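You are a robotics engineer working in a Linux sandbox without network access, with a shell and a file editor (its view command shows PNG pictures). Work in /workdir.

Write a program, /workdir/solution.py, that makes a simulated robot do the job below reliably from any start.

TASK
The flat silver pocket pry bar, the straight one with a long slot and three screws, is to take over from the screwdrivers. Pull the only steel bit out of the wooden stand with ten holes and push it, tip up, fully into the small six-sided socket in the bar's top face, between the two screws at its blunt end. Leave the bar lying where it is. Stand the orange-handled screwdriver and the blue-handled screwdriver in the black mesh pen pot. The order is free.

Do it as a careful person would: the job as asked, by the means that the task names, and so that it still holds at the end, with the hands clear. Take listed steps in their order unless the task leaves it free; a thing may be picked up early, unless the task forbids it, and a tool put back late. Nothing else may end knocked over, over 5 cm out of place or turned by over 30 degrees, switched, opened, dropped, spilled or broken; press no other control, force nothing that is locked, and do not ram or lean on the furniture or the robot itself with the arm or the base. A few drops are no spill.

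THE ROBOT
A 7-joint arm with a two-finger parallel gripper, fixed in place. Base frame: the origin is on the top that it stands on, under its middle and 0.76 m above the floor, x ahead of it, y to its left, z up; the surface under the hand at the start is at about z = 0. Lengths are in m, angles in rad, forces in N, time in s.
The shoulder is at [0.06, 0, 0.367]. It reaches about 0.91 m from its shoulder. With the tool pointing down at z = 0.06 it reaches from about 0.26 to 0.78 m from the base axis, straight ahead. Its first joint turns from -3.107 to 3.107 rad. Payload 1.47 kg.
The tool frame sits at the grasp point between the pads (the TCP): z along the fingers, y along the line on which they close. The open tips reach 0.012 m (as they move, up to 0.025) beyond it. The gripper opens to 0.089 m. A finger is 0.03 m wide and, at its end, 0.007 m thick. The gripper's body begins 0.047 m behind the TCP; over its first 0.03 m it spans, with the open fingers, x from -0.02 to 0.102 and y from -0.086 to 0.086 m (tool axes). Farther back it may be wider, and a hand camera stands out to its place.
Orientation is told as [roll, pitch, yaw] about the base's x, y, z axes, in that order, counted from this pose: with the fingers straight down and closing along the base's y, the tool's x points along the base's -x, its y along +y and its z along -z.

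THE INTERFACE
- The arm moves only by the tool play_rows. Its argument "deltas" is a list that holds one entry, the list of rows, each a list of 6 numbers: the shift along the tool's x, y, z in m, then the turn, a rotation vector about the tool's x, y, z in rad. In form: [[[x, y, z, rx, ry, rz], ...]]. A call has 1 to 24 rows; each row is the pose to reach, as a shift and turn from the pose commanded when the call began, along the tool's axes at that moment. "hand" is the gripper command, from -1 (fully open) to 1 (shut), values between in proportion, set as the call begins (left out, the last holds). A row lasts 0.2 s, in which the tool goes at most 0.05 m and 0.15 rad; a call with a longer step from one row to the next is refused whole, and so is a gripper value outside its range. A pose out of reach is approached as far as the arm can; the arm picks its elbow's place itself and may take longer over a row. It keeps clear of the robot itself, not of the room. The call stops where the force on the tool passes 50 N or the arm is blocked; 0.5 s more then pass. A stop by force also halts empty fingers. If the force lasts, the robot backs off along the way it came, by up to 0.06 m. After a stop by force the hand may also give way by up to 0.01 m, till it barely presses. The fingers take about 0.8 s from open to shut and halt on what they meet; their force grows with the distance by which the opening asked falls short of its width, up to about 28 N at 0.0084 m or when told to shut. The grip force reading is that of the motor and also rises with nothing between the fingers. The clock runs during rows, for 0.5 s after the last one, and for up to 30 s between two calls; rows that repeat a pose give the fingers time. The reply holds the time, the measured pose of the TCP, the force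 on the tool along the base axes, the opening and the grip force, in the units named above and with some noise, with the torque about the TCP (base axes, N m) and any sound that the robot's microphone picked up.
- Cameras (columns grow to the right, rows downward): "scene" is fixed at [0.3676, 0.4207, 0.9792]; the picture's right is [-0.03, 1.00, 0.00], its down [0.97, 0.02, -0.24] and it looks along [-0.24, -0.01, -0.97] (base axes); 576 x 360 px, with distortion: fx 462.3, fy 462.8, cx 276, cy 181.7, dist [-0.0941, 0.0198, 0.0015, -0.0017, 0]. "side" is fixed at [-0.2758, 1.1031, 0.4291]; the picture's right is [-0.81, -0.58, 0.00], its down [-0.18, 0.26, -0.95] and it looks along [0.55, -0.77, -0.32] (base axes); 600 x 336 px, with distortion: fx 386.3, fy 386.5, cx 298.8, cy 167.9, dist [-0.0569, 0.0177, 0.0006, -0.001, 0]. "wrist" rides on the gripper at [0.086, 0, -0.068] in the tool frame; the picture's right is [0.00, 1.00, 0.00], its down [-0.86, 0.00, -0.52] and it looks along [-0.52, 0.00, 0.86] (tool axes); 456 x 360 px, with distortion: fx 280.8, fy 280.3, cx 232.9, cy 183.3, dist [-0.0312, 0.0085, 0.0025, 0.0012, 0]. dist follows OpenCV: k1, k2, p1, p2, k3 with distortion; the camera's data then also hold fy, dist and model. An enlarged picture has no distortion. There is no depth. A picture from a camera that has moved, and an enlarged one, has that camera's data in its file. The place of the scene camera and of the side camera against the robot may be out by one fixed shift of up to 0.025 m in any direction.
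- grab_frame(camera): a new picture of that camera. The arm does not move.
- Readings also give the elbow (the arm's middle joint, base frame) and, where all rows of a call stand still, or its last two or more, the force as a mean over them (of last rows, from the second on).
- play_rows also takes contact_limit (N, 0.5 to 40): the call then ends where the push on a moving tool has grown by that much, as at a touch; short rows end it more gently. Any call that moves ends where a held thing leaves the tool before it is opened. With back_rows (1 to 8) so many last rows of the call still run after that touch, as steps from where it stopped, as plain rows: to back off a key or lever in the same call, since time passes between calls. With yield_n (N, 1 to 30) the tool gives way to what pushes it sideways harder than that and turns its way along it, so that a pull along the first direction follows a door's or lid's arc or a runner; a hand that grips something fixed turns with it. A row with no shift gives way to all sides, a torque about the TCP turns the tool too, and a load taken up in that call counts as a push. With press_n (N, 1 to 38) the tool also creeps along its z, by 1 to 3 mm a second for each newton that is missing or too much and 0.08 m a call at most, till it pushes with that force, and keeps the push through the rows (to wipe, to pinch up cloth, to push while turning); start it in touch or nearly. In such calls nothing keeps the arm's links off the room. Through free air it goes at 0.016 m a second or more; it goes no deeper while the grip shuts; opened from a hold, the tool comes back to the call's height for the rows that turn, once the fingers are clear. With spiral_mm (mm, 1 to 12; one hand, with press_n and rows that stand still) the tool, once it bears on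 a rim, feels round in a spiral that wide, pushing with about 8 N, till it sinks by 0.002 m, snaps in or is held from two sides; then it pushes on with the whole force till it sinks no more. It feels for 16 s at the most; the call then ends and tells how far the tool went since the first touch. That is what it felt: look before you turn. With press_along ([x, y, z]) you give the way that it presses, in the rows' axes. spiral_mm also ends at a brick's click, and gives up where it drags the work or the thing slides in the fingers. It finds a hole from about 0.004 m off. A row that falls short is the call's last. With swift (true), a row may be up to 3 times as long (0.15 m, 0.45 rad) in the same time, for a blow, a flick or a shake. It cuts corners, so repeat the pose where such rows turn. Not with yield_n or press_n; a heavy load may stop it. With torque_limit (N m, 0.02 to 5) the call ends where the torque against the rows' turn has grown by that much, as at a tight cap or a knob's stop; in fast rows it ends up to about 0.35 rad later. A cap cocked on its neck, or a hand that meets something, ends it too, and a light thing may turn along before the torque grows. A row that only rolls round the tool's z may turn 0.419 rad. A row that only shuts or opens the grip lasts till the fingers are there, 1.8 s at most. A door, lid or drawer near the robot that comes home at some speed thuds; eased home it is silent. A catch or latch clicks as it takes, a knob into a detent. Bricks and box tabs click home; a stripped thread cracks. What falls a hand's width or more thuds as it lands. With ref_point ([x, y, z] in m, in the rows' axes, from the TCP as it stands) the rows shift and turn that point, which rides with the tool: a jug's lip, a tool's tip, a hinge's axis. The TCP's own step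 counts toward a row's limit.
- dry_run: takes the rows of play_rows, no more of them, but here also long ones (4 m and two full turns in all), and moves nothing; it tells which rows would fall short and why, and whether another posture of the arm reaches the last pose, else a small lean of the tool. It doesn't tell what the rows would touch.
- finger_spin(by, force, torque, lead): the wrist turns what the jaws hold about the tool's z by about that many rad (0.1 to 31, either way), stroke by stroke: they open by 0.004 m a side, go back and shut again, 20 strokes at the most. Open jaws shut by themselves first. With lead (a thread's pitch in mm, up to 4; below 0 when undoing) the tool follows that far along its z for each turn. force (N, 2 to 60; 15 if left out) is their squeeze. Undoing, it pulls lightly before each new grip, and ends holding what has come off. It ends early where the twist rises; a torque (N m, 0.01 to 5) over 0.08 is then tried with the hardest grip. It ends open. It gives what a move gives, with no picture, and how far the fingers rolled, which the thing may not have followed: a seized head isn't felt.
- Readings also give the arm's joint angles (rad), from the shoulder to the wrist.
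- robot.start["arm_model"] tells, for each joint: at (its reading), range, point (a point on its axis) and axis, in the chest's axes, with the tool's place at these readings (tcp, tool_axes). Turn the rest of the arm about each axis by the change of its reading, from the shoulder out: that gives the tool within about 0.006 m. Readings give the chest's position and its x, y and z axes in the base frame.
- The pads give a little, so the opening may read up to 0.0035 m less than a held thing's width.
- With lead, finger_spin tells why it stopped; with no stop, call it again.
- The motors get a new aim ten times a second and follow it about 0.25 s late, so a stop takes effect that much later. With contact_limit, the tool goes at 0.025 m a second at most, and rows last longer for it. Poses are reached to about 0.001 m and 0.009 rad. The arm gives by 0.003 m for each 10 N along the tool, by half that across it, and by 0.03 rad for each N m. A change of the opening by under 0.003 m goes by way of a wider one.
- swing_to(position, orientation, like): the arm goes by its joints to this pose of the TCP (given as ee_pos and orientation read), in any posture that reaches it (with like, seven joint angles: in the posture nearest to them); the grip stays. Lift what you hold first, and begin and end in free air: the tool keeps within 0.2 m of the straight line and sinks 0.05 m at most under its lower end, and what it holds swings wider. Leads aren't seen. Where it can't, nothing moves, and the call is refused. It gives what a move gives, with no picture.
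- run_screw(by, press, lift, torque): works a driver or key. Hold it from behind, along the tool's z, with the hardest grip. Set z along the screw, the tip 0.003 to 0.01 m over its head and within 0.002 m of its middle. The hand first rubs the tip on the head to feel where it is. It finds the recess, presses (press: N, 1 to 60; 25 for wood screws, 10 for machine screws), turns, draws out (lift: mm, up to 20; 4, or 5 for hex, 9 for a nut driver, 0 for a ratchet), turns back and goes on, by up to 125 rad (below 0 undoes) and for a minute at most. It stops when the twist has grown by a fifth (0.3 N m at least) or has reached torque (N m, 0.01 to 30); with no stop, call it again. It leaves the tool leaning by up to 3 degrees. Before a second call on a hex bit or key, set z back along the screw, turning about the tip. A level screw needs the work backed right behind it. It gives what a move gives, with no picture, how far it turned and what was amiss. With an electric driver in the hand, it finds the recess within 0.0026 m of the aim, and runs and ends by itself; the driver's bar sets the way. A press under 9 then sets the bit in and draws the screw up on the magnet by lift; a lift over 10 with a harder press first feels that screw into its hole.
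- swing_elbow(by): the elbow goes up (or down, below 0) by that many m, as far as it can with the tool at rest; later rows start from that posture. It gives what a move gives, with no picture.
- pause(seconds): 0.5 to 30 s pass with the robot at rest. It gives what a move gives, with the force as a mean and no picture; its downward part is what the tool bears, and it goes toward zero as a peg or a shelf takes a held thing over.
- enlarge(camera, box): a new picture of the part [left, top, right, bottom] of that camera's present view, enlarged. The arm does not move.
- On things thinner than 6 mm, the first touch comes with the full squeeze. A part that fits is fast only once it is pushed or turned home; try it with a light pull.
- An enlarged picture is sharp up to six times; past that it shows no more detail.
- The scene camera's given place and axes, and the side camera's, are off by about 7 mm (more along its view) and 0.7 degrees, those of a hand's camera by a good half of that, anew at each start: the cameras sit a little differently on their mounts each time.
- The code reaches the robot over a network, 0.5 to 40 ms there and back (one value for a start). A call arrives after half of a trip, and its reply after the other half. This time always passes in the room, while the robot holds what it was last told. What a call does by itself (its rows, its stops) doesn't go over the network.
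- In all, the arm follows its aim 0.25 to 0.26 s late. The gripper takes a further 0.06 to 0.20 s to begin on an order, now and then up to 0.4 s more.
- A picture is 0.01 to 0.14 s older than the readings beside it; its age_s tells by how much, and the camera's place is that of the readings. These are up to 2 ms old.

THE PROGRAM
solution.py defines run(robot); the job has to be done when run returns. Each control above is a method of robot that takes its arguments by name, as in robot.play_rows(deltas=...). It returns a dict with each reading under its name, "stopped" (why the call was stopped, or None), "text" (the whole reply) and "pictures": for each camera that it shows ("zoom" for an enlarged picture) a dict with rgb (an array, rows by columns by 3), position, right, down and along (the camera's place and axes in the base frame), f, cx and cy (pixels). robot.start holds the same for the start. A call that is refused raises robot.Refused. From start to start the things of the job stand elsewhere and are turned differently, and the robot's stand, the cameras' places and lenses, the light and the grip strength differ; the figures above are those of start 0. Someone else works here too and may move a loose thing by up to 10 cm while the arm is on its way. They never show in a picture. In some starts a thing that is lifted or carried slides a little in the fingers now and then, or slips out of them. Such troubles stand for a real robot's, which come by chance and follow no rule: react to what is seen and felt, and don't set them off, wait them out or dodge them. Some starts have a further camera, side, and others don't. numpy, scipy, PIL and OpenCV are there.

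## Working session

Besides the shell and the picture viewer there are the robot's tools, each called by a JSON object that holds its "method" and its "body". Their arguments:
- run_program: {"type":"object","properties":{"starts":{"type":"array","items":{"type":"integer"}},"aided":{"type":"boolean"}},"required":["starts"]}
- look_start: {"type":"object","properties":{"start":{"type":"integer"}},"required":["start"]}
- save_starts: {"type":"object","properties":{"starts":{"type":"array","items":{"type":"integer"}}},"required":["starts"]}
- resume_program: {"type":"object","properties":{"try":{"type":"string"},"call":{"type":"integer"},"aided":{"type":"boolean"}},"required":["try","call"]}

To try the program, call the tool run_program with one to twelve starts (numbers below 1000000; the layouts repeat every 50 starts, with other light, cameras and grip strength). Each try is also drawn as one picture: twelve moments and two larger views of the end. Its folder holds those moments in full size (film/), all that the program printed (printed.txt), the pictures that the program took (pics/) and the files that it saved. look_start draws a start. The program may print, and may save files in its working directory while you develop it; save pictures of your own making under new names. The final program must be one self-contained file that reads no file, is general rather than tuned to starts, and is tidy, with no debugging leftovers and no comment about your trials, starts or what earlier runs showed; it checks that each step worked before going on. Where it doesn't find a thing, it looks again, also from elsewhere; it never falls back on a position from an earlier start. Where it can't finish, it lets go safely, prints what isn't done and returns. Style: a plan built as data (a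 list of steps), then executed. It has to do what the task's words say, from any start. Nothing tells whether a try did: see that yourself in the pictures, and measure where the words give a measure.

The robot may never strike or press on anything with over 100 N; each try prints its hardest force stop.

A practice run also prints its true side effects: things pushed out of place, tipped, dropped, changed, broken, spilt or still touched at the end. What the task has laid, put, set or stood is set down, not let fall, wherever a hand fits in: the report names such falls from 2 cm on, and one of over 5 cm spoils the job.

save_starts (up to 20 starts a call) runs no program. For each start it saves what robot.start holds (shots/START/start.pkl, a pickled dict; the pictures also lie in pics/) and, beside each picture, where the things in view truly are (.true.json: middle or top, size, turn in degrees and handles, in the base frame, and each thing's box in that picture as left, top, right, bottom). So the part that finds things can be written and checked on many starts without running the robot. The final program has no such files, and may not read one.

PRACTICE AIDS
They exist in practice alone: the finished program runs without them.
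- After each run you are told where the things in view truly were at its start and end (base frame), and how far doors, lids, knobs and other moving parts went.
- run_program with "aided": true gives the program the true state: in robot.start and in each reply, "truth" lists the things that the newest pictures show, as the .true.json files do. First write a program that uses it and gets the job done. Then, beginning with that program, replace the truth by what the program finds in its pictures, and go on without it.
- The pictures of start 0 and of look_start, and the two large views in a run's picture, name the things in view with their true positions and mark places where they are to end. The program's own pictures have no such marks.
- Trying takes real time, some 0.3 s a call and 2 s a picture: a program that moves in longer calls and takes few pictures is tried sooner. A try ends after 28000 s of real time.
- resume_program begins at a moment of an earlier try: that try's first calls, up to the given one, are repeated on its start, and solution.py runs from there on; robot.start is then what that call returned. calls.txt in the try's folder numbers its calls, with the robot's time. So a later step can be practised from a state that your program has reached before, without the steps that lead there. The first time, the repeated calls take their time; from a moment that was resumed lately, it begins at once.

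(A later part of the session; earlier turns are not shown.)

```bash
cd /workdir; cat src/30_vision.py
```

```text
def project(K, camera, points):
    local = carry(np.linalg.inv(camera), points) @ K.T
    return local[..., :2] / np.maximum(local[..., 2:], 1e-6)


class View:
    """A picture with its camera's pose (x right, y down, z along the view), as given and as corrected."""

    def __init__(self, picture, correction=np.eye(4)):
        self.rgb = picture["rgb"].astype(np.float32)
        self.size = np.array(self.rgb.shape[1::-1])
        self.given = pose(picture["position"], np.c_[picture["right"], picture["down"], picture["along"]])
        self.camera = self.given @ correction
        self.K = np.array([[picture["f"], 0, picture["cx"]], [0, picture["f"], picture["cy"]], [0, 0, 1]])

    def flatten(self, plane, half, pitch):
        """The picture laid onto a frame's x-y plane, `half` cells to each side, and which cells it covers."""
        local = np.linalg.inv(self.camera) @ plane
        cells = np.array([[pitch, 0, -half * pitch], [0, pitch, -half * pitch], [0, 0, 1]])
        H, size = self.K @ local[:3, [0, 1, 3]] @ cells, (2 * half + 1,) * 2
        shrink = pitch * self.K[0, 0] / np.linalg.norm(local[:3, 3])
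        rgb = cv2.GaussianBlur(self.rgb, (0, 0), 0.4 * shrink) if shrink > 1.2 else self.rgb
        flags = cv2.WARP_INVERSE_MAP | cv2.INTER_LINEAR
        covered = cv2.warpPerspective(np.ones(rgb.shape[:2], np.float32), H, size, flags=flags)
        return cv2.warpPerspective(rgb, H, size, flags=flags, borderMode=cv2.BORDER_REPLICATE), covered


def blur(image, sigma):
    return cv2.GaussianBlur(image, (0, 0), sigma)


def edge_field(rgb):
    """Edge directions as (cos, sin) of twice their angle: about 1 long on a clean edge of either polarity."""
    level = blur(np.sqrt(rgb + 6) / 4.5, 0.8)
    gx, gy = cv2.Sobel(level, cv2.CV_32F, 1, 0) / 8, cv2.Sobel(level, cv2.CV_32F, 0, 1) / 8
    energy = (gx * gx + gy * gy).mean(2)
    field = np.dstack([(gx * gx - gy * gy).mean(2), 2 * (gx * gy).mean(2)])
    return field / (0.5 * energy + 1.3 * blur(energy, 2.5) + 0.012 ** 2)[..., None]


def tint(hue, spread, saturation):
    def share(rgb):
        h, s, v = cv2.split(cv2.cvtColor(blur(rgb, 0.8) / 255, cv2.COLOR_RGB2HSV))
        return (np.clip(2 - np.abs(wrap(h - hue, 360)) / spread, 0, 1) * np.clip((s - saturation) / 0.15, 0, 1)
                * np.clip(v / 0.06 - 0.5, 0, 1))
    return share


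def light(rgb):
    level = rgb.min(2)
    return np.tanh((level - blur(level, 12)) / 40)


def circle(radius, x=0.0, y=0.0, corners=32):
    return ring(radius, 0, corners)[:, :2] + (x, y)


def box(left, right, half_width):
    return np.array([(left, -half_width), (right, -half_width), (right, half_width), (left, half_width)])


def stroke(points):
    """An open line, as a polygon that goes there and back."""
    return np.vstack([points, points[-2:0:-1]])


def mirrored(profile):
    return np.vstack([profile, profile[::-1] * [1, -1]])


class Shape:
    """A thing seen from above, as marks (height, colour or None for an outline, polygons) that all have to show."""

    def __init__(self, period, *marks):
        self.period, self.marks = period, marks
        self.reach = max(np.linalg.norm(polygon, axis=1).max() for mark in marks for polygon in mark[2])

    def extent(self, T, margin=0.0):
        """Points that span the shape, with a margin, at a pose."""
        points = np.vstack([np.c_[p, np.full(len(p), z)] for z, _, polygons in self.marks for p in polygons])
        return (carry(T, points) + ring(margin, 0, 4)[:, None]).reshape(-1, 3)

    def stencil(self, mark, yaw, half, pitch):
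        _, colour, polygons = mark
        polygons = [polygon @ turn(UP, yaw)[:2, :2].T / pitch + half for polygon in polygons]
        image = np.zeros((2 * half + 1, 2 * half + 1, 1 if colour else 2), np.float32)
        if colour:
            inside = cv2.fillPoly(image[..., 0], [np.rint(p * 16).astype(np.int32) for p in polygons], 1, shift=4)
            around = cv2.dilate(inside, np.ones((7, 7))) - cv2.dilate(inside, np.ones((3, 3)))
            return (inside / inside.sum() - around / around.sum())[..., None]
        starts = np.vstack(polygons)
        sides = np.vstack([np.roll(polygon, -1, 0) for polygon in polygons]) - starts
        lengths = np.linalg.norm(sides, axis=1)
        side = np.repeat(np.arange(len(sides)), np.ceil(lengths).astype(int))
        counts = np.bincount(side)[side]
        points = starts[side] + sides[side] * ((np.arange(len(side)) - np.searchsorted(side, side) + 0.5) / counts)[:, None]
        values = -heading(2 * bearing(sides))[side, :2] * (lengths[side] / counts / lengths.sum())[:, None]
        cells, rest = points.astype(int), points % 1
        for step in product((0, 1), repeat=2):
            share = np.abs(1 - np.array(step) - rest).prod(1, keepdims=True)
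            np.add.at(image, (cells[:, 1] + step[1], cells[:, 0] + step[0]), values * share)
        return image

    def scores(self, view, plane, span, pitch, yaws, pool=1):
        """The fit at each yaw and each cell within `span` cells of the plane's origin; a cell is `pool` pitches wide."""
        half = int(self.reach / pitch / pool) + 5
        total = np.ones((len(yaws), 2 * span + 1, 2 * span + 1), np.float32)
        for mark in self.marks:
            rgb, covered = view.flatten(shifted(plane, mark[0] * plane[:3, 2]), (span + half) * pool, pitch)
            layer = (np.atleast_3d((mark[1] or edge_field)(rgb)) * covered[..., None]).astype(np.float32)
            layer = np.atleast_3d(blur(layer, 0.4 * pool)[::pool, ::pool] if pool > 1 else layer).copy()
            for i, yaw in enumerate(yaws):
                total[i] *= np.maximum(cv2.matchTemplate(layer, self.stencil(mark, yaw, half, pitch * pool), cv2.TM_CCORR), 0.02)
        return total ** (1 / len(self.marks))

    def search(self, view, plane, radius, pitch, swing=np.pi, count=1):
        """The best fits near a pose and in its plane, as (score, pose)."""
        pool = 2 if radius > 25 * pitch else 1
        cell = pool * pitch
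        step, span = 2 * cell / self.reach, int(radius / cell) + 1
        if swing >= self.period / 2:
            yaws = np.linspace(0, self.period, int(self.period / step) + 1, endpoint=False)
        else:
            yaws = np.arange(-np.ceil(swing / step), np.ceil(swing / step) + 1) * step
        total = self.scores(view, plane, span, pitch, yaws, pool)
        best, fits = total.max(0), []
        for _ in range(count):
            row, column = np.unravel_index(best.argmax(), best.shape)
            guess = pose([(column - span) * cell, (row - span) * cell, 0], turn(UP, yaws[total[:, row, column].argmax()]))
            fits.append(self.polish(view, plane @ guess, pitch, pool + 1))
            cv2.circle(best, (int(column), int(row)), int(0.6 * self.reach / cell), -1, -1)
        return sorted(fits, key=lambda fit: -fit[0])

    def polish(self, view, plane, pitch, span):
        step = pitch / self.reach
        total = self.scores(view, plane, span, pitch, np.arange(-span, span + 1) * step if self.period else np.zeros(1))
        top = np.array(np.unravel_index(total.argmax(), total.shape))
        place = top - (np.array(total.shape) - 1) / 2
        for axis, ahead in enumerate(np.eye(3, dtype=int)):
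            if 0 < top[axis] < total.shape[axis] - 1:
                a, b, c = (total[tuple(top + k * ahead)] for k in (-1, 0, 1))
                place[axis] += (a - c) / (2 * (a - 2 * b + c) - 1e-9)
        return float(total.max()), plane @ pose([place[2] * pitch, place[1] * pitch, 0], turn(UP, place[0] * step))


def driver_shape(colour):
    return Shape(2 * np.pi, (0, None, [mirrored(DRIVER_PROFILE[:7])]), (0, None, [box(0.006, DRIVER_TIP, 0.003)]),
                 (0, colour, [mirrored(DRIVER_PROFILE[:4])]))


BAR_OUTLINE = np.array([(-63, 9), (-63, -9), (30, -9), (78, -9), (78, -2.5), (67.3, -2.5), (67.3, 2.5), (78, 2.5), (78, 9),
                        (47.3, 9), (48.8, 5.8), (47, 3.3), (43, 1.6), (32, 9)]) / 1000
BAR_SCREWS = [circle(0.0041, -0.049), circle(0.0041, 0.0365, -0.001), circle(0.0041, 0.0616)]
HEXAGON = circle(SOCKET_MOUTH / np.sqrt(3), corners=6)[:, ::-1]
SHAPES = {
    "stand": Shape(np.pi, (0, None, [box(-0.064, 0.064, 0.028)]), (0, None, [circle(0.0041, x, y) for x, y, _ in STAND_HOLES])),
    "bar": Shape(2 * np.pi, (0, None, [BAR_OUTLINE]), (0, light, [box(-0.063, 0.007, 0.009)]),
                 (0, light, [box(0.007, 0.078, 0.009)]),
                 (0, None, [box(x, x, 0.008) for x in (-0.078, -0.063, 0.078)]),
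                 (0, None, BAR_SCREWS + [HEXAGON + SOCKET[:2], box(-0.037, 0.024, 0.004)])),
    "pot": Shape(0, (0, None, [circle(POT_RADIUS)]), (POT_FLOOR - POT_HEIGHT, None, [circle(POT_RADIUS - 0.001)])),
    "orange": driver_shape(tint(12, 9, 0.45)),
    "blue": driver_shape(tint(212, 28, 0.2)),
}
HOLE = Shape(0, (0, None, [circle(0.0041)]))
STAR = Shape(np.pi / 3, (0, None, [circle(1, corners=24) * np.tile([0.00172, 0.00145, 0.00125, 0.00145], 6)[:, None]]))
FOOT = Shape(0, (0, None, [stroke(0.0034 * heading(np.linspace(-0.9, 0.9, 9))[:, :2])]))
MOUTH = Shape(np.pi / 3, (0, None, [HEXAGON]))
BLUNT_END = Shape(2 * np.pi, (0, None, [screw - SOCKET[:2] for screw in BAR_SCREWS[1:]]),
                  (0, None, [stroke(BAR_OUTLINE[2:]) - SOCKET[:2]]))
LEVELS = {"stand": STAND_TOP, "bar": BAR_TOP, "pot": POT_HEIGHT, "orange": DRIVER_AXIS, "blue": DRIVER_AXIS}
```

```bash
cd /workdir; cat src/40_eyes.py
```

```text
SURE = {"stand": 0.45, "bar": 0.45, "pot": 0.33, "orange": 0.42, "blue": 0.36}


class Eyes:
    """Takes pictures, and keeps the places of the things and the wrist camera's calibration up to date."""

    def __init__(self, arm, planner):
        self.arm, self.planner, self.things = arm, planner, planner.things
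        self.lenses = {name: View(picture) for name, picture in arm.robot.start["pictures"].items()}
        self.mount = np.linalg.inv(arm.pose) @ self.lenses["wrist"].given
        self.corrections = {name: np.eye(4) for name in self.lenses}
        self.lifted = set()     # things that no longer lie on the table

    def shoot(self, points=None, camera="wrist"):
        """A new picture, enlarged round the given points."""
        lens, correction = self.lenses[camera], self.corrections[camera]
        half = middle = lens.size / 2
        if points is not None:
            uv = project(lens.K, (self.arm.pose @ self.mount if camera == "wrist" else lens.given) @ correction, points)
            half = half * np.clip((np.ptp(uv, axis=0) / lens.size).max(), 1 / 6, 1)
            middle = np.clip((uv.min(0) + uv.max(0)) / 2, half, lens.size - half)
        window = np.rint(np.r_[middle - half, middle + half]).astype(int).tolist()
        return View(self.arm.robot.enlarge(camera=camera, box=window)["pictures"]["zoom"], correction)

    def in_sight(self, points):
        """The share of the points that the wrist camera sees past the hand and its load."""
        lens, camera = self.lenses["wrist"], self.mount @ self.corrections["wrist"]
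        points = carry(np.linalg.inv(self.arm.pose), points)
        inside = np.all(np.abs(project(lens.K, camera, points) / lens.size - 0.5) < 0.5, 1)
        hand = np.vstack([*hand_balls(self.arm.opening), self.planner.load])
        towards = hand[:, :3] - camera[:3, 3]
        along = unit(points - camera[:3, 3]) @ towards.T
        hidden = (along > 0.04) & ((towards ** 2).sum(1) - along ** 2 < (hand[:, 3] + 0.003) ** 2)
        return np.mean(inside & ~hidden.any(1))

    def look_at(self, point, distance=0.3, slant=0.0, yaw=None, aside=0.0):
        """Point the wrist camera at a place, if possible at the given slant from the vertical and the given tool yaw."""
        paths, costs = [], []
        for angle, lean, far in product(np.arange(18) * np.pi / 9, (-0.12, 0.2, 0.54, 0.8), (1.0, 1.25)):
            T = upright(np.zeros(3), angle) @ pose(np.zeros(3), turn([0, 1, 0], 0.54 - lean))
            target = carry(T @ self.mount, unit(np.array([aside, -0.12, 1.0])) * distance * far)
            paths.append([shifted(T, point - target)])
            costs.append(abs(lean - 0.12 - slant) + (far - 1) + (0 if yaw is None else abs(wrap(angle - yaw))))
        self.planner.go(paths, costs, self.arm.opening, "look at a thing", margin=0.02, comfort=0.04)
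        self.arm.rest()

    def confirm(self, name, guess, camera="wrist"):
        """Check a guess in an enlargement; notes the thing's pose if it is there."""
        shape = SHAPES[name]
        view = self.shoot(shape.extent(guess, 0.022), camera)
        seeds = [guess @ level([0, 0], 0, yaw) for yaw in ((0, np.pi) if name == "bar" else (0,))]
        score, fit = max((shape.search(view, seed, 0.018, 0.001, 0.08)[0] for seed in seeds), key=lambda fit: fit[0])
        if score > SURE[name]:
            self.things[name] = fit
        return score > SURE[name]

    def spot(self, name, view, centre, radius, camera="wrist", count=2):
        """Search a wide picture for a thing, nearer places first."""
        fits = SHAPES[name].search(view, level(centre, LEVELS[name]), radius, 0.002, count=count)
        fits.sort(key=lambda fit: 0.3 * np.linalg.norm(fit[1][:2, 3] - centre[:2]) - fit[0])
        return any(score > 0.5 * SURE[name] and self.confirm(name, guess, camera) for score, guess in fits)

    def middle(self):
        """The middle of the work: among the things found, else where the scene camera looks."""
        if len(self.things) > 1:
            return np.mean([T[:3, 3] for T in self.things.values()], 0) * [1, 1, 0]
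        camera = self.lenses["scene"].given
        return onto_level(camera[:3, 3], camera[:3, 3] + camera[:3, 2], 0.0)

    def survey(self, names):
        """Find things anywhere: with the scene camera, then with both cameras from several places of the arm."""
        missing = list(names)
        for offset in [None, np.zeros(3), *ring(0.16, 0, 4)]:
            if offset is not None:
                try:
                    self.look_at(self.middle() + offset, 0.45)
                except Snag:
                    continue
            for camera in ("scene",) if offset is None else ("wrist", "scene"):
                view = self.shoot(camera=camera)
                missing = [name for name in missing if not self.spot(name, view, self.middle(), 0.44, camera, 5)]
                if not missing:
                    return
        raise Snag("not found: %s" % ", ".join(missing))

    def refresh(self):
        """Update all the things that the wrist camera has in view; gives the names of those seen."""
        view, seen = self.shoot(), set()
        for name, T in list(self.things.items()):
            if name in SHAPES and name not in self.lifted and self.in_sight(SHAPES[name].extent(T)) > 0.85:
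                score, fit = SHAPES[name].search(view, T, 0.04, 0.0015, 0.1)[0]
                if score > SURE[name]:
                    self.things[name] = fit
                if score > SURE[name] or self.spot(name, view, T[:3, 3], 0.13):
                    seen.add(name)
        return seen

    def inspect(self, name, **how):
        """Get a thing's exact pose from close by, wherever it has gone."""
        for _ in range(3):
            if name in self.things:
                self.look_at(self.things[name][:3, 3], **how)
                if name in self.refresh() and self.confirm(name, self.things[name]):
                    return self.things[name]
            self.survey([name])
            how = dict(how, slant=0.4, yaw=bearing(-self.arm.pose[:3, 0]) + 2)
        raise Snag("the %s is not to be seen clearly" % name)

    def holes(self):
        """An enlargement of the stand, with the score and the place of each of its holes."""
        view = self.shoot(SHAPES["stand"].extent(self.things["stand"], 0.012))
        score, stand = SHAPES["stand"].search(view, self.things["stand"], 0.016, 0.0012, 0.06)[0]
        if score < 0.8 * SURE["stand"]:
            raise Snag("the stand is not where it was")
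        self.things["stand"] = stand
        fits = [HOLE.search(view, level(hole, STAND_TOP), 0.003, 0.0003)[0] for hole in carry(stand, STAND_HOLES)]
        return view, np.array([fit[0] for fit in fits]), np.array([fit[1][:3, 3] for fit in fits])

    def align(self, tools, cameras):
        """Split the camera's offsets from the tool's readings into a part that turns with the hand and one that does not."""
        terms = np.vstack([np.c_[T[:3, :3], np.eye(3)[:, :2]] for T in tools])
        parts = np.linalg.lstsq(terms, (cameras - tools)[:, :3, 3].ravel(), rcond=None)[0]
        self.mount[:3, 3] = parts[:3]
        self.arm.bias[:2] += parts[3:]
        self.arm.note(self.arm.reply)

    def calibrate(self):
        """Correct the wrist camera's pose so that the stand's holes lie in the same places from every side."""
        rough = dict(self.things)
        centre = self.inspect("stand")[:3, 3]
        shift = centre - rough["stand"][:3, 3]
        if np.linalg.norm(shift) < 0.04:
            self.things.update({name: shifted(T, shift) for name, T in rough.items() if self.things[name] is T})
        sights, tools, yaw = [self.holes()], [self.arm.pose], bearing(-self.arm.pose[:3, 0])
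        for side, distance, aside in ((-1, 0.22, -0.35), (0, 0.165, 0.0), (1, 0.22, 0.35)):
            self.look_at(centre, distance, 0.42, yaw + 2.1 * side, aside)
            sights.append(self.holes())
            tools.append(self.arm.pose)
        given = np.array([view.given for view, _, _ in sights])
        self.align(np.array(tools), given)
        rays = np.array([carry(np.linalg.inv(view.camera), places) for view, _, places in sights])
        clear = np.array([scores > 0.75 * np.median(scores) for _, scores, _ in sights])[..., None]

        def correction(x):
            return pose(x[:3], Rotation.from_rotvec(x[3:]).as_matrix())

        def misfit(x):
            cameras = given @ correction(x)
            places = onto_level(cameras[:, None, :3, 3], carry(cameras, rays), STAND_TOP)
            mean = (places * clear).sum(0) / np.maximum(clear.sum(0), 1)
            return np.r_[(places - mean)[clear[..., 0], :2].ravel() / 0.00015, x[:3] / 0.004, x[3:] / 0.007]

        fit = least_squares(misfit, np.zeros(6), loss="soft_l1", x_scale=0.004)
        if clear.sum() < 20 or np.percentile(np.abs(fit.fun), 80) > 3:
            raise Snag("the views of the stand do not agree")
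        self.corrections["wrist"] = correction(fit.x)
        self.holes()

    def star(self, tip, radius=0.003):
        """Look closely for an upright bit's star-shaped tip; gives its score and pose."""
        self.arm.rest()
        view = self.shoot(tip + ring(0.015, 0, 4))
        return STAR.search(view, level(tip, tip[2]), radius, 0.00012)[0]
```

```bash
cd /workdir; cat src/50_job.py; cat dev/ex13.py; cat dev/wrap.py
```

```text
class Job:
    """The steps of the job. Each can be called again after a Snag and goes on from the present state."""

    def __init__(self, robot):
        self.arm, self.things = Arm(robot), {}
        self.planner = Planner(self.arm, self.things)
        self.eyes = Eyes(self.arm, self.planner)
        self.area = None        # hull of the things as first found: the table there is free of clutter
        self.held = None
        self.bit = None         # pose of the foot of the bit, while it is known to stand upright

    # ---- finding

    def find_things(self):
        self.eyes.survey([name for name in SHAPES if name not in self.things])

    def calibrate(self):
        self.eyes.calibrate()
        ends = np.vstack([SHAPES[name].extent(self.things[name], 0.015) for name in SHAPES])
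        self.area = cv2.convexHull(ends[:, :2].astype(np.float32))

    def bit_in_stand(self):
        """The pose of the bit's foot if it stands in one of the stand's holes."""
        self.eyes.look_at(self.things["stand"][:3, 3], 0.17, 0.42)
        _, clear, holes = self.eyes.holes()
        log('bit evidence', np.round(clear, 2).tolist())
        for hole in holes[np.argsort(clear)[:2]]:
            score, star = self.eyes.star(hole + (BIT_LENGTH - BIT_SUNK) * UP, 0.0015)
            if score > 0.35:
                return shifted(star, -BIT_LENGTH * UP)
        return None

    # ---- holding

    def hold(self, name, place, widths):
        """Shut the fingers on a thing at a pose, and check the width between them."""
        self.arm.grip(0)
        if not widths[0] < self.arm.opening < widths[1]:
            raise Snag("the fingers did not get the %s" % name)
        inside = np.linalg.inv(self.arm.pose) @ place
        inside[1, 3] = 0
        self.held = Held(name, inside, widths[0])
        self.planner.load = placed(inside, BULK[name])
        self.things.pop(name, None)

    def check_hold(self):
        if self.arm.opening < self.held.width:
            raise Snag("the %s slipped out of the fingers" % self.held.name)

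    def release(self, width):
        self.arm.grip(width)
        self.held, self.planner.load = None, np.zeros((0, 4))

    def descend(self, target):
        """Go down through what should be free air."""
        if self.arm.touch(target, 0.01, 4.0) and np.linalg.norm(self.arm.offset(target)[:3]) > 0.002:
            raise Snag("the way down is not free")

    def recover(self):
        """After a snag: note a lost load, free the fingers and get clear of the table."""
        self.arm.rest()
        if self.held and self.arm.opening < self.held.width:
            self.held, self.planner.load = None, np.zeros((0, 4))
        if not self.held and self.arm.pose[2, 3] < 0.2:
            self.arm.grip(min(self.arm.opening + 0.014, FULL_OPEN))
        self.arm.rise(max(0.0, (0.09 if self.held else 0.16) - self.arm.pose[2, 3]), 0.01)

    # ---- the bit

    def seat_bit(self):
        if not self.held:
            if self.bit is None:
                self.bit = self.bit_in_stand()
            if self.bit is None:
                raise Snag("the bit is not to be seen")
            self.arm.grip(0.018)
            self.eyes.inspect("bar", distance=0.25)
            self.take_bit()
        self.insert_bit()
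        self.press_bit()

    def over_bit(self, foot, yaw, height):
        return upright(foot + (BIT_OUT + FINGER_REACH + height) * UP, yaw)

    def take_bit(self):
        """Grip the upright bit across its flats, and lift it."""
        for _ in range(3):
            bit, self.bit = self.bit, None
            yaws = bearing(bit[:3, 0]) + np.arange(6) * np.pi / 3
            paths = [[self.over_bit(bit[:3, 3], yaw, h) for h in (0.06, 0.03, 0)] for yaw in yaws]
            index = self.planner.go(paths, np.zeros(6), 0.018, "the bit", without=("stand", "bar"))
            self.descend(paths[index][1])
            score, star = self.eyes.star(bit[:3, 3] + BIT_LENGTH * UP)
            if score < 0.3:
                raise Snag("the bit is not where it was")
            self.bit = shifted(star, -BIT_LENGTH * UP)
            twist = wrap(bearing(star[:3, 0]) - yaws[index], np.pi / 3)
            if abs(twist) < 0.15:
                break
            self.arm.rise(0.03)
        foot, yaw, self.bit = self.bit[:3, 3], yaws[index] + twist, None
        self.descend(self.over_bit(foot, yaw, 0.003))
        self.arm.aim(FINGER_REACH * UP, foot, 0.0005)
        self.arm.touch(shifted(self.arm.pose, (self.over_bit(foot, yaw, -0.003)[2, 3] - self.arm.pose[2, 3]) * UP))
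        self.arm.rise(0.0006)
        self.grip_bit(foot)

    def grip_bit(self, foot):
        self.hold("upright bit", pose(foot, self.arm.pose[:3, :3] @ TOOL_DOWN), (0.004, 0.008))
        self.arm.rest()
        tip = self.held_bit(self.eyes.shoot(carry(self.arm.pose @ self.held.pose, ring(0.015, BIT_LENGTH, 4))))[1]
        self.held = self.held._replace(pose=shifted(self.held.pose, (tip[:3, 3] - self.held.pose[:3, 3]) * [1, 1, 0]))
        self.arm.rise(0.012, 0.003)
        self.arm.rise(0.05 - carry(self.arm.pose, self.held.pose[:3, 3])[2], 0.01)
        self.check_hold()

    def held_bit(self, view):
        """The score and pose of the held bit's tip, and the place of its foot, in the tool frame."""
        tool = self.arm.pose
        score, tip = STAR.search(view, tool @ self.held.pose @ level([0, 0], BIT_LENGTH), 0.0025, 0.0001)[0]
        below = tool @ pose(carry(np.linalg.inv(tool), tip[:3, 3]) + BIT_LENGTH * UP, np.diag([1.0, -1, -1]))
        clear, foot = FOOT.search(view, below, 0.0012, 0.0001)[0]
        tip, foot = np.linalg.inv(tool) @ tip, carry(np.linalg.inv(tool), (foot if clear > 0.3 else below)[:3, 3])
        log('held bit %.2f %.2f' % (score, clear), mm(tip[:3, 3]), mm(foot), 'phase %.1f' % np.degrees(wrap(bearing(tip[:3, 0]), np.pi / 3)))
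        return score, tip, foot

    def socket(self, view):
        """The exact pose of the socket's mouth; also updates the bar's."""
        score, end = BLUNT_END.search(view, self.things["bar"] @ pose(SOCKET, np.eye(3)), 0.005, 0.0002, 0.04)[0]
        if score < 0.25:
            return None
        score, mouth = MOUTH.search(view, end, 0.0006, 0.00012, 0.0)[0]
        socket = pose((mouth if score > 0.3 else end)[:3, 3], end[:3, :3])
        self.things["bar"] = socket @ pose(-SOCKET, np.eye(3))
        return socket

    def insert_bit(self):
        for _ in range(3):
            bar = self.things["bar"]
            mouth, yaws = carry(bar, SOCKET), bearing(bar[:3, 1]) + np.arange(6) * np.pi / 3
            paths = [[self.over_bit(mouth, yaw, h) for h in (0.042, 0.024, SOCKET_FLOOR - BAR_TOP)] for yaw in yaws]
            index = self.planner.go(paths, np.zeros(6), self.arm.opening, "the socket", without=("bar",))
            self.check_hold()
            self.descend(paths[index][1])
            self.arm.rest()
            self.check_hold()
            view = self.eyes.shoot(np.vstack([mouth + ring(0.02, 0, 8), carry(self.arm.pose @ self.held.pose, ring(0.007, BIT_LENGTH, 4))]))
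            socket = self.socket(view)
            if socket is not None:
                break
            self.arm.rise(0.03)
            self.eyes.inspect("bar", distance=0.22)
        else:
            raise Snag("the socket is not to be seen clearly")
        score, tip, foot = self.held_bit(view)
        if score < 0.25 or np.linalg.norm((tip[:3, 3] - self.held.pose[:3, 3])[:2]) > 0.0007:
            log('SLID')
        yaw = yaws[index] + wrap(bearing(socket[:3, 1]) - yaws[index], np.pi / 3)
        self.arm.reach(upright(self.arm.pose[:3, 3] - 0.012 * UP, yaw), 0.005)
        if not self.feel_in(foot, socket[:3, 3], 0.007):
            raise Snag("the bit did not go into the socket")
        self.arm.play(np.zeros((8, 6)), press_n=12)
        log('pushed', mm(carry(self.arm.pose, foot)))
        self.release(0.018)
        self.arm.rise(0.03, 0.005)
        self.bit = level(socket[:3, 3], SOCKET_FLOOR, yaw)

    def feel_in(self, foot, mouth, depth):
        """Feel the held bit's foot, a point in the tool frame, into a hole; tells whether it went in."""
        for width in (1.5, 2, 2.5):
            self.arm.reach(shifted(self.arm.pose, mouth + 0.0015 * UP - carry(self.arm.pose, foot)), 0.004)
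            self.arm.aim(foot, mouth, 0.0004, 6)
            self.arm.touch(shifted(self.arm.pose, (mouth[2] - depth - carry(self.arm.pose, foot)[2]) * UP), 0.0006, 3.0)
            self.check_hold()
            log('peck', mm(carry(self.arm.pose, foot) - mouth))
            if mouth[2] - carry(self.arm.pose, foot)[2] < 0.0025:
                self.arm.play(np.zeros((10, 6)), press_n=9, spiral_mm=width)
                log('peck spiral', mm(carry(self.arm.pose, foot) - mouth), self.arm.reply['text'].split('\n')[0][:400])
            if mouth[2] - carry(self.arm.pose, foot)[2] > 0.0025:
                return True
        return False

    def press_bit(self):
        """Press the bit home with a finger's end, and check how high its tip then stands."""
        tip = self.bit[:3, 3] + BIT_LENGTH * UP
        score, star = self.eyes.star(tip)
        log('seated star', mm((star[:3, 3] - tip) @ self.arm.pose[:3, :3]))
        self.arm.grip(0)
        finger = np.array([0, 0.004, FINGER_REACH])
        self.arm.reach(shifted(self.arm.pose, tip + 0.006 * UP - carry(self.arm.pose, finger)), 0.005)
        self.arm.aim(finger, tip, 0.0006)
        self.arm.touch(shifted(self.arm.pose, -0.009 * UP))
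        log('touched tip', mm(carry(self.arm.pose, finger)))
        self.arm.rise(0.03, 0.005)
        score, star = self.eyes.star(tip)
        log('seated star', mm((star[:3, 3] - tip) @ self.arm.pose[:3, :3]))
        self.arm.rise(0.06)


def measure(J, first=False, twist=0.0):
    arm = J.arm
    bar = J.things["bar"]
    mouth, yaws = carry(bar, SOCKET), bearing(bar[:3, 1]) + np.arange(6) * np.pi / 3
    if first:
        paths = [[J.over_bit(mouth, yaw, h) for h in (0.042, 0.024, SOCKET_FLOOR - BAR_TOP)] for yaw in yaws]
        J.planner.go(paths, [0, 1, 1, 0, 1, 1], arm.opening, "the socket", without=("bar",))
    yaw = bearing(-arm.pose[:3, 0]); yaw += wrap(yaws[0] - yaw, np.pi / 3)
    arm.reach(J.over_bit(mouth, yaw, 0.018), 0.005)
    arm.rest(); J.check_hold()
    view = J.eyes.shoot(np.vstack([mouth + ring(0.018, 0, 8), carry(arm.pose @ J.held.pose, ring(0.005, BIT_LENGTH, 4))]))
    socket = J.socket(view)
    if socket is None: raise Snag('no socket')
    log('RES moved', mm(socket[:3, 3] - mouth), '%.1f' % np.degrees(wrap(bearing(socket[:3, 0]) - bearing(bar[:3, 0]))))
    score, tip, foot = J.held_bit(view)
    return socket, yaw + wrap(bearing(socket[:3, 1]) - yaw, np.pi / 3), foot


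def attempt(J, theta, push, sign, first):
    arm = J.arm
    socket, yaw, foot = measure(J, first)
    mouth = socket[:3, 3]; R0 = upright(np.zeros(3), yaw)[:3, :3]
    ahead = sign * R0[:, 1] * np.sign(R0[:, 1] @ socket[:3, 0]); side = np.cross(UP, ahead)
    def at(p, lean):
        R = turn(side, lean) @ R0
        return pose(p - R @ foot, R)
    def place(): return carry(arm.pose, foot) - mouth
    def state(tag):
        p = place(); F = np.array(arm.reply['wrist_force'])
        return '%s %s %.0fN' % (tag, mm([p @ ahead, p @ side, p[2]]), F[2])
    def glide(shift, angle, n, force):
        R = arm.pose[:3, :3]
        arm.play([np.r_[shift @ R, angle * side @ R] * (i + 1) / n for i in range(n)], press_n=force, press_along=(-UP @ R).tolist(), ref_point=foot.tolist())
    start = mouth - 0.0028 * ahead
    arm.reach(at(start + 0.008 * UP, theta), 0.005)
    arm.reach(at(start + 0.003 * UP, theta), 0.003)
    arm.aim(foot, start, 0.0005, 5)
    arm.touch(shifted(arm.pose, -0.004 * UP), 0.0005, 1.5); out = [state('touch')]
    glide(0.0045 * ahead, 0, 24, push); out.append(state('slid'))
    for k in range(2):
        if place()[2] < -0.0005: break
        glide(0.0015 * ahead, 0, 12, push); out.append(state('more'))
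    glide(0.0006 * ahead, 0.2 - theta, 12, 2); out.append(state('0.2'))
    glide(0.0006 * ahead, -0.1, 12, 2); out.append(state('0.1'))
    depth = -place()[2]
    log('RES try th=%.2f push=%g cos=%.1f' % (theta, push, ahead @ socket[:3, 0]), 'IN ' if depth > 0.0013 else 'OUT', '; '.join(out).replace(',', ''))
    arm.move(arm.pose @ pose([0, 0, -0.008], np.eye(3)), 0.001)
    if arm.rest()[2] < -0.6:
        arm.touch(shifted(arm.pose, -0.016 * UP), 0.001, 4.0); J.release(0.018); arm.rise(0.05); raise Snag('latched')
    return int(depth > 0.0013)


def run(robot):
    J = Job(robot); res = []
    try:
        J.find_things(); J.calibrate()
        J.bit = J.bit_in_stand(); J.arm.grip(0.018); J.eyes.inspect("bar", distance=0.25); J.take_bit()
        for i, (theta, push, sign) in enumerate([(0.3, 1, 1), (0.42, 1, -1), (0.42, 1, 1), (0.3, 1, -1), (0.36, 2, 1), (0.36, 2, -1)]):
            res.append(attempt(J, theta, push, sign, i == 0))
    except Snag as e:
        print('SNAG', e); J.recover()
    print(res)


# ---------------------------------------------------------------- development only
import pickle, time, functools
_T = {}; _N = [0]; _LOG = open('log.txt', 'w'); _t0 = time.time(); _VIEWS = []
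_NAMES = {'stand': 'bit stand', 'bar': 'pocket pry bar', 'pot': 'pen pot', 'orange': 'cross screwdriver', 'blue': 'flat screwdriver'}
def log(*a):
    print('%4.0fs #%d' % (time.time() - _t0, _N[0]), *a, file=_LOG, flush=True)
def mm(v): return np.round(np.asarray(v) * 1000, 1).tolist()
def _truth(o):
    for t in o.get('truth') or []: _T[t['name']] = t
class Spy:
    def __init__(s, r): s.r = r; s.start = r.start; s.Refused = r.Refused; _truth(r.start)
    def __getattr__(s, k):
        def call(**kw):
            try: o = getattr(s.r, k)(**kw)
            except s.Refused as e: log('REFUSED', k, e); raise
            _truth(o)
            if k == 'enlarge': _N[0] += 1; s.last = o['pictures']['zoom']; s.truth = o.get('truth')
            elif k != 'dry_run':
                log('  ', k, {a: b for a, b in kw.items() if a in ('hand', 'contact_limit', 'press_n', 'spiral_mm')}, 't=%.1f' % o['clock'], mm(o['ee_pos']), 'w=%.1f' % (o['opening'] * 1000), 'F', o.get('mean force', o['wrist_force']), (o['stopped'] or '')[:90], *[l for l in o['text'].split('\n') if 'sound' in l or 'hear' in l])
            return o
        return call
_shoot = Eyes.shoot
def shoot(self, points=None, camera='wrist'):
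    v = _shoot(self, points, camera); r = self.arm.robot
    p = dict(r.last); cv2.imwrite('v%03d.png' % _N[0], p.pop('rgb')[..., ::-1])
    _VIEWS.append(dict(n=_N[0], pic=p, camera=camera, correction=self.corrections[camera].copy(), tool=self.arm.pose, things=dict(self.things), truth=r.truth, caller=__import__('sys')._getframe(1).f_code.co_name))
    pickle.dump(_VIEWS, open('views.pkl', 'wb')); v.n = _N[0]; v.name = camera
    return v
Eyes.shoot = shoot
_search = Shape.search
def search(self, view, plane, radius, pitch, swing=np.pi, count=1):
    fits = _search(self, view, plane, radius, pitch, swing, count)
    name = ([k for k, v in SHAPES.items() if v is self] + [k for k, v in globals().items() if v is self])[0]
    if name != 'HOLE':
        t = _T.get(_NAMES.get(name))
        log('S', name, getattr(view, 'name', ''), getattr(view, 'n', ''), 'r=%g p=%g' % (radius, pitch), *['| %.2f %s %.1f%s' % (s, mm(F[:3, 3]), np.degrees(bearing(F[:3, 0])), ' err %s' % mm(F[:2, 3] - t['centre'][:2]) if t else '') for s, F in fits[:3]])
    return fits
Shape.search = search
_init = Snag.__init__
def snag(self, *a): _init(self, *a); log('SNAG', *a)
Snag.__init__ = snag
_run = run
def run(robot):
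    try: _run(Spy(robot))
    finally: print('real %.0fs, %d pictures' % (time.time() - _t0, _N[0]))
```

```bash
cd /workdir; cat dev/lib.py dev/tr.py dev/m.py dev/t2.py dev/t5.py; ls runs | tail -30; ls runs/021_start0; grep RES runs/021_start*/log.txt | cut -c1-330
```

```text
import glob,sys,os,time,pickle
sys.path.insert(0,'/workdir/dev')
from tr import *
for _f in sorted(glob.glob('/workdir/src/[0-9]*.py')): exec(compile(open(_f).read(),_f,'exec'))
NAMES={'stand':'bit stand','bar':'pocket pry bar','pot':'pen pot','orange':'cross screwdriver','blue':'flat screwdriver'}
def undist(p):
    K=np.array([[p['f'],0,p['cx']],[0,p['fy'],p['cy']],[0,0,1]]); K2=K.copy(); K2[1,1]=p['f']
    q=dict(p); q['rgb']=cv2.undistort(p['rgb'],K,p['dist'],None,K2); return q
def true_poses(T):
    out={}
    for n,k in NAMES.items():
        if k in T: out[n]=pose([*T[k]['centre'][:2],LEVELS[n]],turn(UP,np.radians(T[k]['yaw'])))
    if 'pry bar side socket' in T:
        s=T['pry bar side socket']; S=np.array(s['top']); a=np.radians(s['yaw']+92)
        out['bar']=pose([*(S-0.053*heading(a+np.radians(88)))[:2],BAR_TOP],turn(UP,a+np.radians(88)))
        if 'stand' not in out: out['stand']=pose([*(S+turn(UP,a)@np.array([-0.123,-0.203,0]))[:2],STAND_TOP],turn(UP,a+np.pi/2))
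    return out
def views(d):
    out={}
    for r in pickle.load(open(d+'/views.pkl','rb')):
        p=dict(r['pic'],rgb=cv2.imread(d+'/v%03d.png'%r['n'])[...,::-1]); v=View(p,r['correction']); v.r=r; v.pic=p; out[r['n']]=v
    return out
def mm(v,k=1): return np.round(np.asarray(v)*1000,k).tolist()
import json,glob,pickle,numpy as np
def truth(s):
    T={}
    for f in glob.glob(f'/workdir/shots/{s}/pics/*.true.json'):
        for t in json.load(open(f))['things']: T[t['name']]=t
    return T
def start(s): return pickle.load(open(f'/workdir/shots/{s}/start.pkl','rb'))
import sys,cv2,numpy as np
# m.py out cols scale files...
out,cols,sc=sys.argv[1],int(sys.argv[2]),float(sys.argv[3])
ims=[]
for f in sys.argv[4:]:
    im=cv2.imread(f); im=cv2.resize(im,(int(456*sc),int(360*sc)),interpolation=cv2.INTER_AREA if sc<1 else cv2.INTER_CUBIC)
    cv2.putText(im,'/'.join(f.split('/')[-2:])[-28:-4],(3,12),0,0.4,(0,255,0),1); ims.append(im)
while len(ims)%cols: ims.append(np.zeros_like(ims[0]))
cv2.imwrite(out,np.vstack([np.hstack(ims[i:i+cols]) for i in range(0,len(ims),cols)]))
from lib import *
cv2.setNumThreads(1)
for s in map(int,sys.argv[1:]):
    v=View(undist(start(s)['pictures']['scene'])); T=true_poses(truth(s)); t0=time.time()
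    c=v.camera[:3,3]-v.camera[:3,2]*v.camera[2,3]/v.camera[2,2]
    out='%2d'%s
    for n,sh in [(k,SHAPES[k]) for k in os.environ.get("N"," ".join(SHAPES)).split()]:
        fits=sh.search(v,pose([c[0],c[1],LEVELS[n]],np.eye(3)),0.42,0.002,count=4)
        t=T.get(n)
        if t is None: out+=' | %s hid %.2f     '%(n[:3],fits[0][0]); continue
        d=[np.linalg.norm(f[1][:2,3]-t[:2,3]) for f in fits]
        good=[f[0] for f,e in zip(fits,d) if e<0.045]; bad=[f[0] for f,e in zip(fits,d) if e>=0.045]
        out+=' | %s %.2f/%.2f %2.0f%s'%(n[:3],max(good+[0]),max(bad+[0]),min(min(d)*1000,99),'!' if d[0]>0.045 else ' ')
    print(out,'%.1fs'%(time.time()-t0),'%.2f'%max(np.linalg.norm(t[:2,3]-c[:2]) for t in T.values()),flush=True)
from lib import *
def draw(v,F,half,pitch,polys,col=(0,255,0)):
    im=np.clip(v.flatten(F,half,pitch)[0][...,::-1],0,255).astype(np.uint8).copy()
    for p in polys: cv2.polylines(im,[np.rint((p/pitch+half)*16).astype(np.int32)],True,col,1,cv2.LINE_AA,4)
    return im
if __name__=='__main__':
  rows=[]
  for n in ('a0','b1','c0'):
    row=[]
    for d in ['008_start0','008_start2','009_start4','009_start6','009_start7','009_start9']:
        r=pickle.load(open(f'../runs/{d}/{n}.pkl','rb')); v=View(r['pic']); T=r['T']
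        z=T[2,3]-0.035 if n=='a0' else 0.0095
        F=T@pose([0,0,z],np.diag([1,-1,-1.]))
        s,G=STAR.search(v,F,0.007,0.0001)[0]; im=draw(v,G,110,0.00004,STAR.marks[0][2])
        cv2.putText(im,'%.2f %s %.0f'%(s,mm((np.linalg.inv(F)@G)[:2,3]),np.degrees(wrap(bearing((np.linalg.inv(F)@G)[:3,0]),np.pi/3))),(2,12),0,0.45,(0,255,0),1); row.append(im)
    rows.append(np.hstack(row))
  r2=[]
  for d in ('010_start0','010_start6'):
    v=[v for v in views('../runs/'+d).values() if v.r['caller']=='run'][0]
    s,G=BLUNT_END.search(v,v.r['things']['bar']@pose(SOCKET,np.eye(3)),0.005,0.0002,0.05)[0]; s,H=MOUTH.search(v,G,0.001,0.0001,0.02)[0]
    r2.append(draw(v,H,331,0.00008,[p for m in BLUNT_END.marks for p in m[2]])[171:491])
  cv2.imwrite('v.png',np.vstack(rows+[np.hstack(r2)]))
012_start9
013_start0
013_start2
013_start4
013_start6
013_start7
013_start9
014_start0
014_start6
014_start9
015_start9
016_start4
016_start6
016_start9
017_start6
018_start6
018_start7
018_start9
019_start6
019_start7
019_start9
020_start0
020_start1
020_start2
020_start3
020_start8
021_start1
021_start2
021_start3
021_start8
runs/021_start1/log.txt:  86s #20 RES moved [-0.1, -0.9, 0.0] -0.4
runs/021_start1/log.txt: 103s #20 RES try th=0.30 push=1 cos=1.0 IN  touch [-3.7 -0.6 0.8] -1N; slid [0.4 -0.0 -0.2] -0N; more [2.2 -0.2 -1.0] 0N; 0.2 [3.3 -0.5 -1.3] 2N; 0.1 [3.7 -0.2 -3.1] 0N
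runs/021_start2/log.txt:  86s #20 RES moved [0.2, -1.8, 0.0] 0.1
runs/021_start8/log.txt:  89s #20 RES moved [-0.4, -1.3, 0.0] 0.5
runs/021_start8/log.txt: 102s #20 RES try th=0.30 push=1 cos=1.0 IN  touch [-3.3 -0.3 0.5] 0N; slid [0.4 -0.4 -1.5] 1N; 0.2 [1.7 -0.4 -2.1] 1N; 0.1 [2.2 -0.3 -3.4] -0Nls: cannot access 'runs/021_start0': No such file or directory
```

View /workdir/start0/pics/000_scene.png

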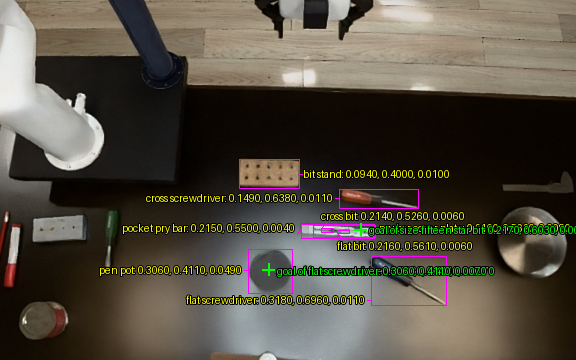

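```bash
cd /workdir; ls runs/021_start1 runs/021_start3; tail -60 runs/021_start1/log.txt | cut -c1-220; python dev/m.py dev/v.png 4 0.7 runs/021_start1/v0{08,10,14,15,16,17,18,19}.png runs/021_start1/v020.png runs/021_start8/v020.png runs/021_start3/v01[89].png
```

```text
runs/021_start1:
calls.txt
film
film.png
log.txt
pics
printed.txt
solution.py
v001.png
v002.png
v003.png
v004.png
v005.png
v006.png
v007.png
v008.png
v009.png
v010.png
v011.png
v012.png
v013.png
v014.png
v015.png
v016.png
v017.png
v018.png
v019.png
v020.png
views.pkl

runs/021_start3:
calls.txt
film
film.png
log.txt
pics
printed.txt
solution.py
v001.png
v002.png
v003.png
v004.png
v005.png
v006.png
v007.png
v008.png
v009.png
v010.png
v011.png
v012.png
v013.png
v014.png
v015.png
v016.png
v017.png
v018.png
v019.png
views.pkl
  59s #13    pause {} t=37.1 [203.3, 361.3, 107.1] w=88.8 F [-0.17, 0.19, 0.06] 
  60s #14 S stand wrist 14 r=0.016 p=0.0012 | 0.89 [216.3, 349.9, 19.0] 90.0 err [0.3, -0.1]
  60s #14 bit evidence [0.9, 0.9, 0.91, 0.93, 0.58, 0.91, 0.87, 0.86, 0.86, 0.84]
  61s #14    pause {} t=38.4 [203.3, 361.3, 107.1] w=88.8 F [0.01, 0.09, 0.33] 
  62s #15 S STAR wrist 15 r=0.0015 p=0.00012 | 0.56 [202.9, 349.9, 35.0] 0.6
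  63s #15    play_rows {'hand': 0.5955056179775281} t=40.5 [203.4, 361.3, 107.1] w=17.7 F [-0.19, -0.05, 0.08] 
  64s #15    swing_to {} t=43.5 [317.4, 470.3, 166.3] w=17.7 F [-1.1, -0.3, -0.2] 
  64s #15    pause {} t=44.5 [317.5, 470.1, 166.5] w=17.7 F [0.01, -0.35, -0.01] 
  66s #16 S bar wrist 16 r=0.04 p=0.0015 | 0.57 [336.4, 500.4, 9.5] 88.0 err [0.4, 0.4]
  66s #16 S orange wrist 16 r=0.04 p=0.0015 | 0.58 [168.8, 510.7, 11.5] 167.6 err [-3.2, 0.7]
  66s #16 S blue wrist 16 r=0.04 p=0.0015 | 0.68 [455.4, 480.1, 11.5] 77.9 err [-0.6, -0.9]
  69s #17 S bar wrist 17 r=0.018 p=0.001 | 0.65 [336.5, 500.3, 9.5] 88.0 err [0.5, 0.3]
  69s #17 S bar wrist 17 r=0.018 p=0.001 | 0.53 [337.1, 515.3, 9.5] -92.1 err [1.1, 15.3]
  70s #17    swing_to {} t=47.6 [202.7, 349.9, 104.6] w=17.7 F [0.0, 0.1, 0.1] 
  71s #17    play_rows {'contact_limit': 4.0} t=49.4 [202.9, 350.4, 75.4] w=17.7 F [-0.6, -0.5, 0.0] 
  71s #17    pause {} t=50.4 [202.7, 350.2, 75.4] w=17.7 F [-0.02, -0.05, 0.02] 
  73s #18 S STAR wrist 18 r=0.003 p=0.00012 | 0.53 [203.8, 349.4, 35.0] -0.5
  73s #18    play_rows {'contact_limit': 4.0} t=52.1 [203.7, 349.2, 47.4] w=17.7 F [0.2, -0.7, -0.7] 
  74s #18    play_rows {'contact_limit': 2.5} t=53.7 [203.4, 348.9, 44.3] w=17.7 F [0.1, 0.1, 1.5] stopped in row 6: the force on the tool changed by as much as was asked; the commanded pos
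  75s #18    play_rows {} t=54.4 [203.4, 348.9, 44.3] w=17.7 F [-0.8, -0.5, -0.2] 
  76s #18    play_rows {'hand': 1.0} t=55.9 [203.3, 348.8, 45.5] w=6.2 F [-0.17, 0.2, 0.36] 
  76s #18    play_rows {} t=57.0 [203.4, 348.7, 45.5] w=6.2 F [-0.49, 0.32, 0.28] 
  77s #18    pause {} t=58.0 [203.4, 348.7, 45.4] w=5.4 F [-0.29, 0.13, 0.44] 
  78s #19 S STAR wrist 19 r=0.0025 p=0.0001 | 0.42 [204.0, 348.6, 34.9] -123.0
  78s #19 S FOOT wrist 19 r=0.0012 p=0.0001 | 0.02 [204.5, 346.8, 9.9] 59.5
  78s #19 held bit 0.42 0.02 [0.0, 0.1, 10.5] [0.0, 0.1, 35.5] phase 2.5
  79s #19    play_rows {} t=59.6 [202.7, 349.7, 56.6] w=5.4 F [-0.6, 0.0, -0.6] 
  80s #19    play_rows {} t=60.9 [203.2, 348.5, 85.2] w=5.4 F [0.6, -0.9, 0.3] 
  81s #19    swing_to {} t=62.3 [273.5, 465.5, 87.3] w=5.4 F [-0.6, -0.2, -0.7] 
  82s #19    swing_to {} t=63.6 [338.4, 553.8, 86.1] w=5.4 F [0.7, 0.0, 0.2] 
  83s #19    play_rows {} t=65.1 [337.6, 553.2, 61.1] w=5.4 F [-0.2, -0.7, 0.5] 
  84s #19    pause {} t=66.1 [337.6, 553.1, 61.4] w=5.4 F [0.07, -0.42, 0.11] 
  86s #20 S BLUNT_END wrist 20 r=0.005 p=0.0002 | 0.51 [338.3, 552.4, 9.5] 87.6
  86s #20 S MOUTH wrist 20 r=0.0006 p=0.00012 | 0.86 [338.2, 552.4, 9.5] 87.9
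  86s #20 RES moved [-0.1, -0.9, 0.0] -0.4
  86s #20 S STAR wrist 20 r=0.0025 p=0.0001 | 0.73 [337.5, 552.6, 50.9] 175.1
  86s #20 S FOOT wrist 20 r=0.0012 p=0.0001 | 0.76 [338.0, 552.9, 25.9] -2.1
  86s #20 held bit 0.73 0.76 [-0.6, 0.5, 10.5] [-0.2, 0.2, 35.5] phase 2.8
  87s #20    play_rows {} t=68.2 [338.5, 558.9, 52.5] w=5.4 F [0.7, 0.2, -0.1] 
  87s #20    play_rows {} t=69.3 [338.0, 561.2, 45.6] w=5.4 F [-0.2, -0.1, -0.9] 
  88s #20    play_rows {} t=70.2 [338.7, 560.0, 45.5] w=5.4 F [0.5, -0.5, 0.4] 
  89s #20    play_rows {} t=71.1 [337.5, 559.5, 45.4] w=5.4 F [0.5, -0.2, -1.1] 
  90s #20    play_rows {} t=72.0 [338.2, 561.0, 45.3] w=5.4 F [0.4, 0.5, -0.9] 
  90s #20    play_rows {} t=72.9 [338.3, 561.1, 45.5] w=5.4 F [0.4, 0.9, 0.1] 
  91s #20    play_rows {} t=73.8 [337.8, 559.5, 45.7] w=5.4 F [0.1, -0.5, -0.5] 
  92s #20    play_rows {'contact_limit': 1.5} t=75.7 [338.7, 559.2, 44.2] w=5.4 F [0.0, 0.7, -0.6] stopped in row 7: the force on the tool changed by as much as was asked; the commanded pos
  95s #20    play_rows {'press_n': 1} t=81.0 [338.3, 563.4, 43.2] w=5.4 F [-0.5, -1.2, -0.3] 
  98s #20    play_rows {'press_n': 1} t=83.9 [338.6, 565.2, 42.4] w=5.4 F [0.4, -0.3, 0.3] 
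 100s #20    play_rows {'press_n': 2} t=86.8 [338.8, 563.0, 42.9] w=5.4 F [0.1, -1.1, 1.6] 
 103s #20    play_rows {'press_n': 2} t=89.7 [338.5, 559.9, 41.7] w=5.4 F [1.5, -0.3, 0.1] 
 103s #20 RES try th=0.30 push=1 cos=1.0 IN  touch [-3.7 -0.6 0.8] -1N; slid [0.4 -0.0 -0.2] -0N; more [2.2 -0.2 -1.0] 0N; 0.2 [3.3 -0.5 -1.3] 2N; 0.1 [3.7 -0.2 -3.1] 0N
 104s #20    play_rows {} t=92.0 [338.9, 560.4, 48.4] w=5.4 F [0.7, 0.9, 0.2] 
 105s #20    pause {} t=93.0 [338.9, 560.3, 48.2] w=5.4 F [0.12, 0.31, -0.72] 
 107s #20    play_rows {'contact_limit': 4.0} t=95.3 [338.6, 560.6, 45.0] w=5.4 F [-0.4, -0.3, 0.5] stopped in row 9: the force on the tool changed by as much as was asked; the commanded pos
 107s #20    play_rows {'hand': 0.5955056179775281} t=96.6 [338.5, 560.6, 44.9] w=17.9 F [0.27, -0.15, 0.04] 
 108s #20    play_rows {} t=97.7 [338.0, 561.1, 93.9] w=17.9 F [0.8, 0.2, -0.5] 
 108s #20 SNAG latched
 109s #20    pause {} t=98.7 [338.5, 560.6, 94.7] w=17.9 F [0.28, 0.12, -0.4] 
 109s #20    play_rows {'hand': 0.28314606741573034} t=100.2 [338.5, 560.6, 94.7] w=31.9 F [0.11, 0.1, -0.05] 
 110s #20    play_rows {} t=102.1 [337.2, 560.5, 159.5] w=31.9 F [0.0, 0.4, -0.1] 
```

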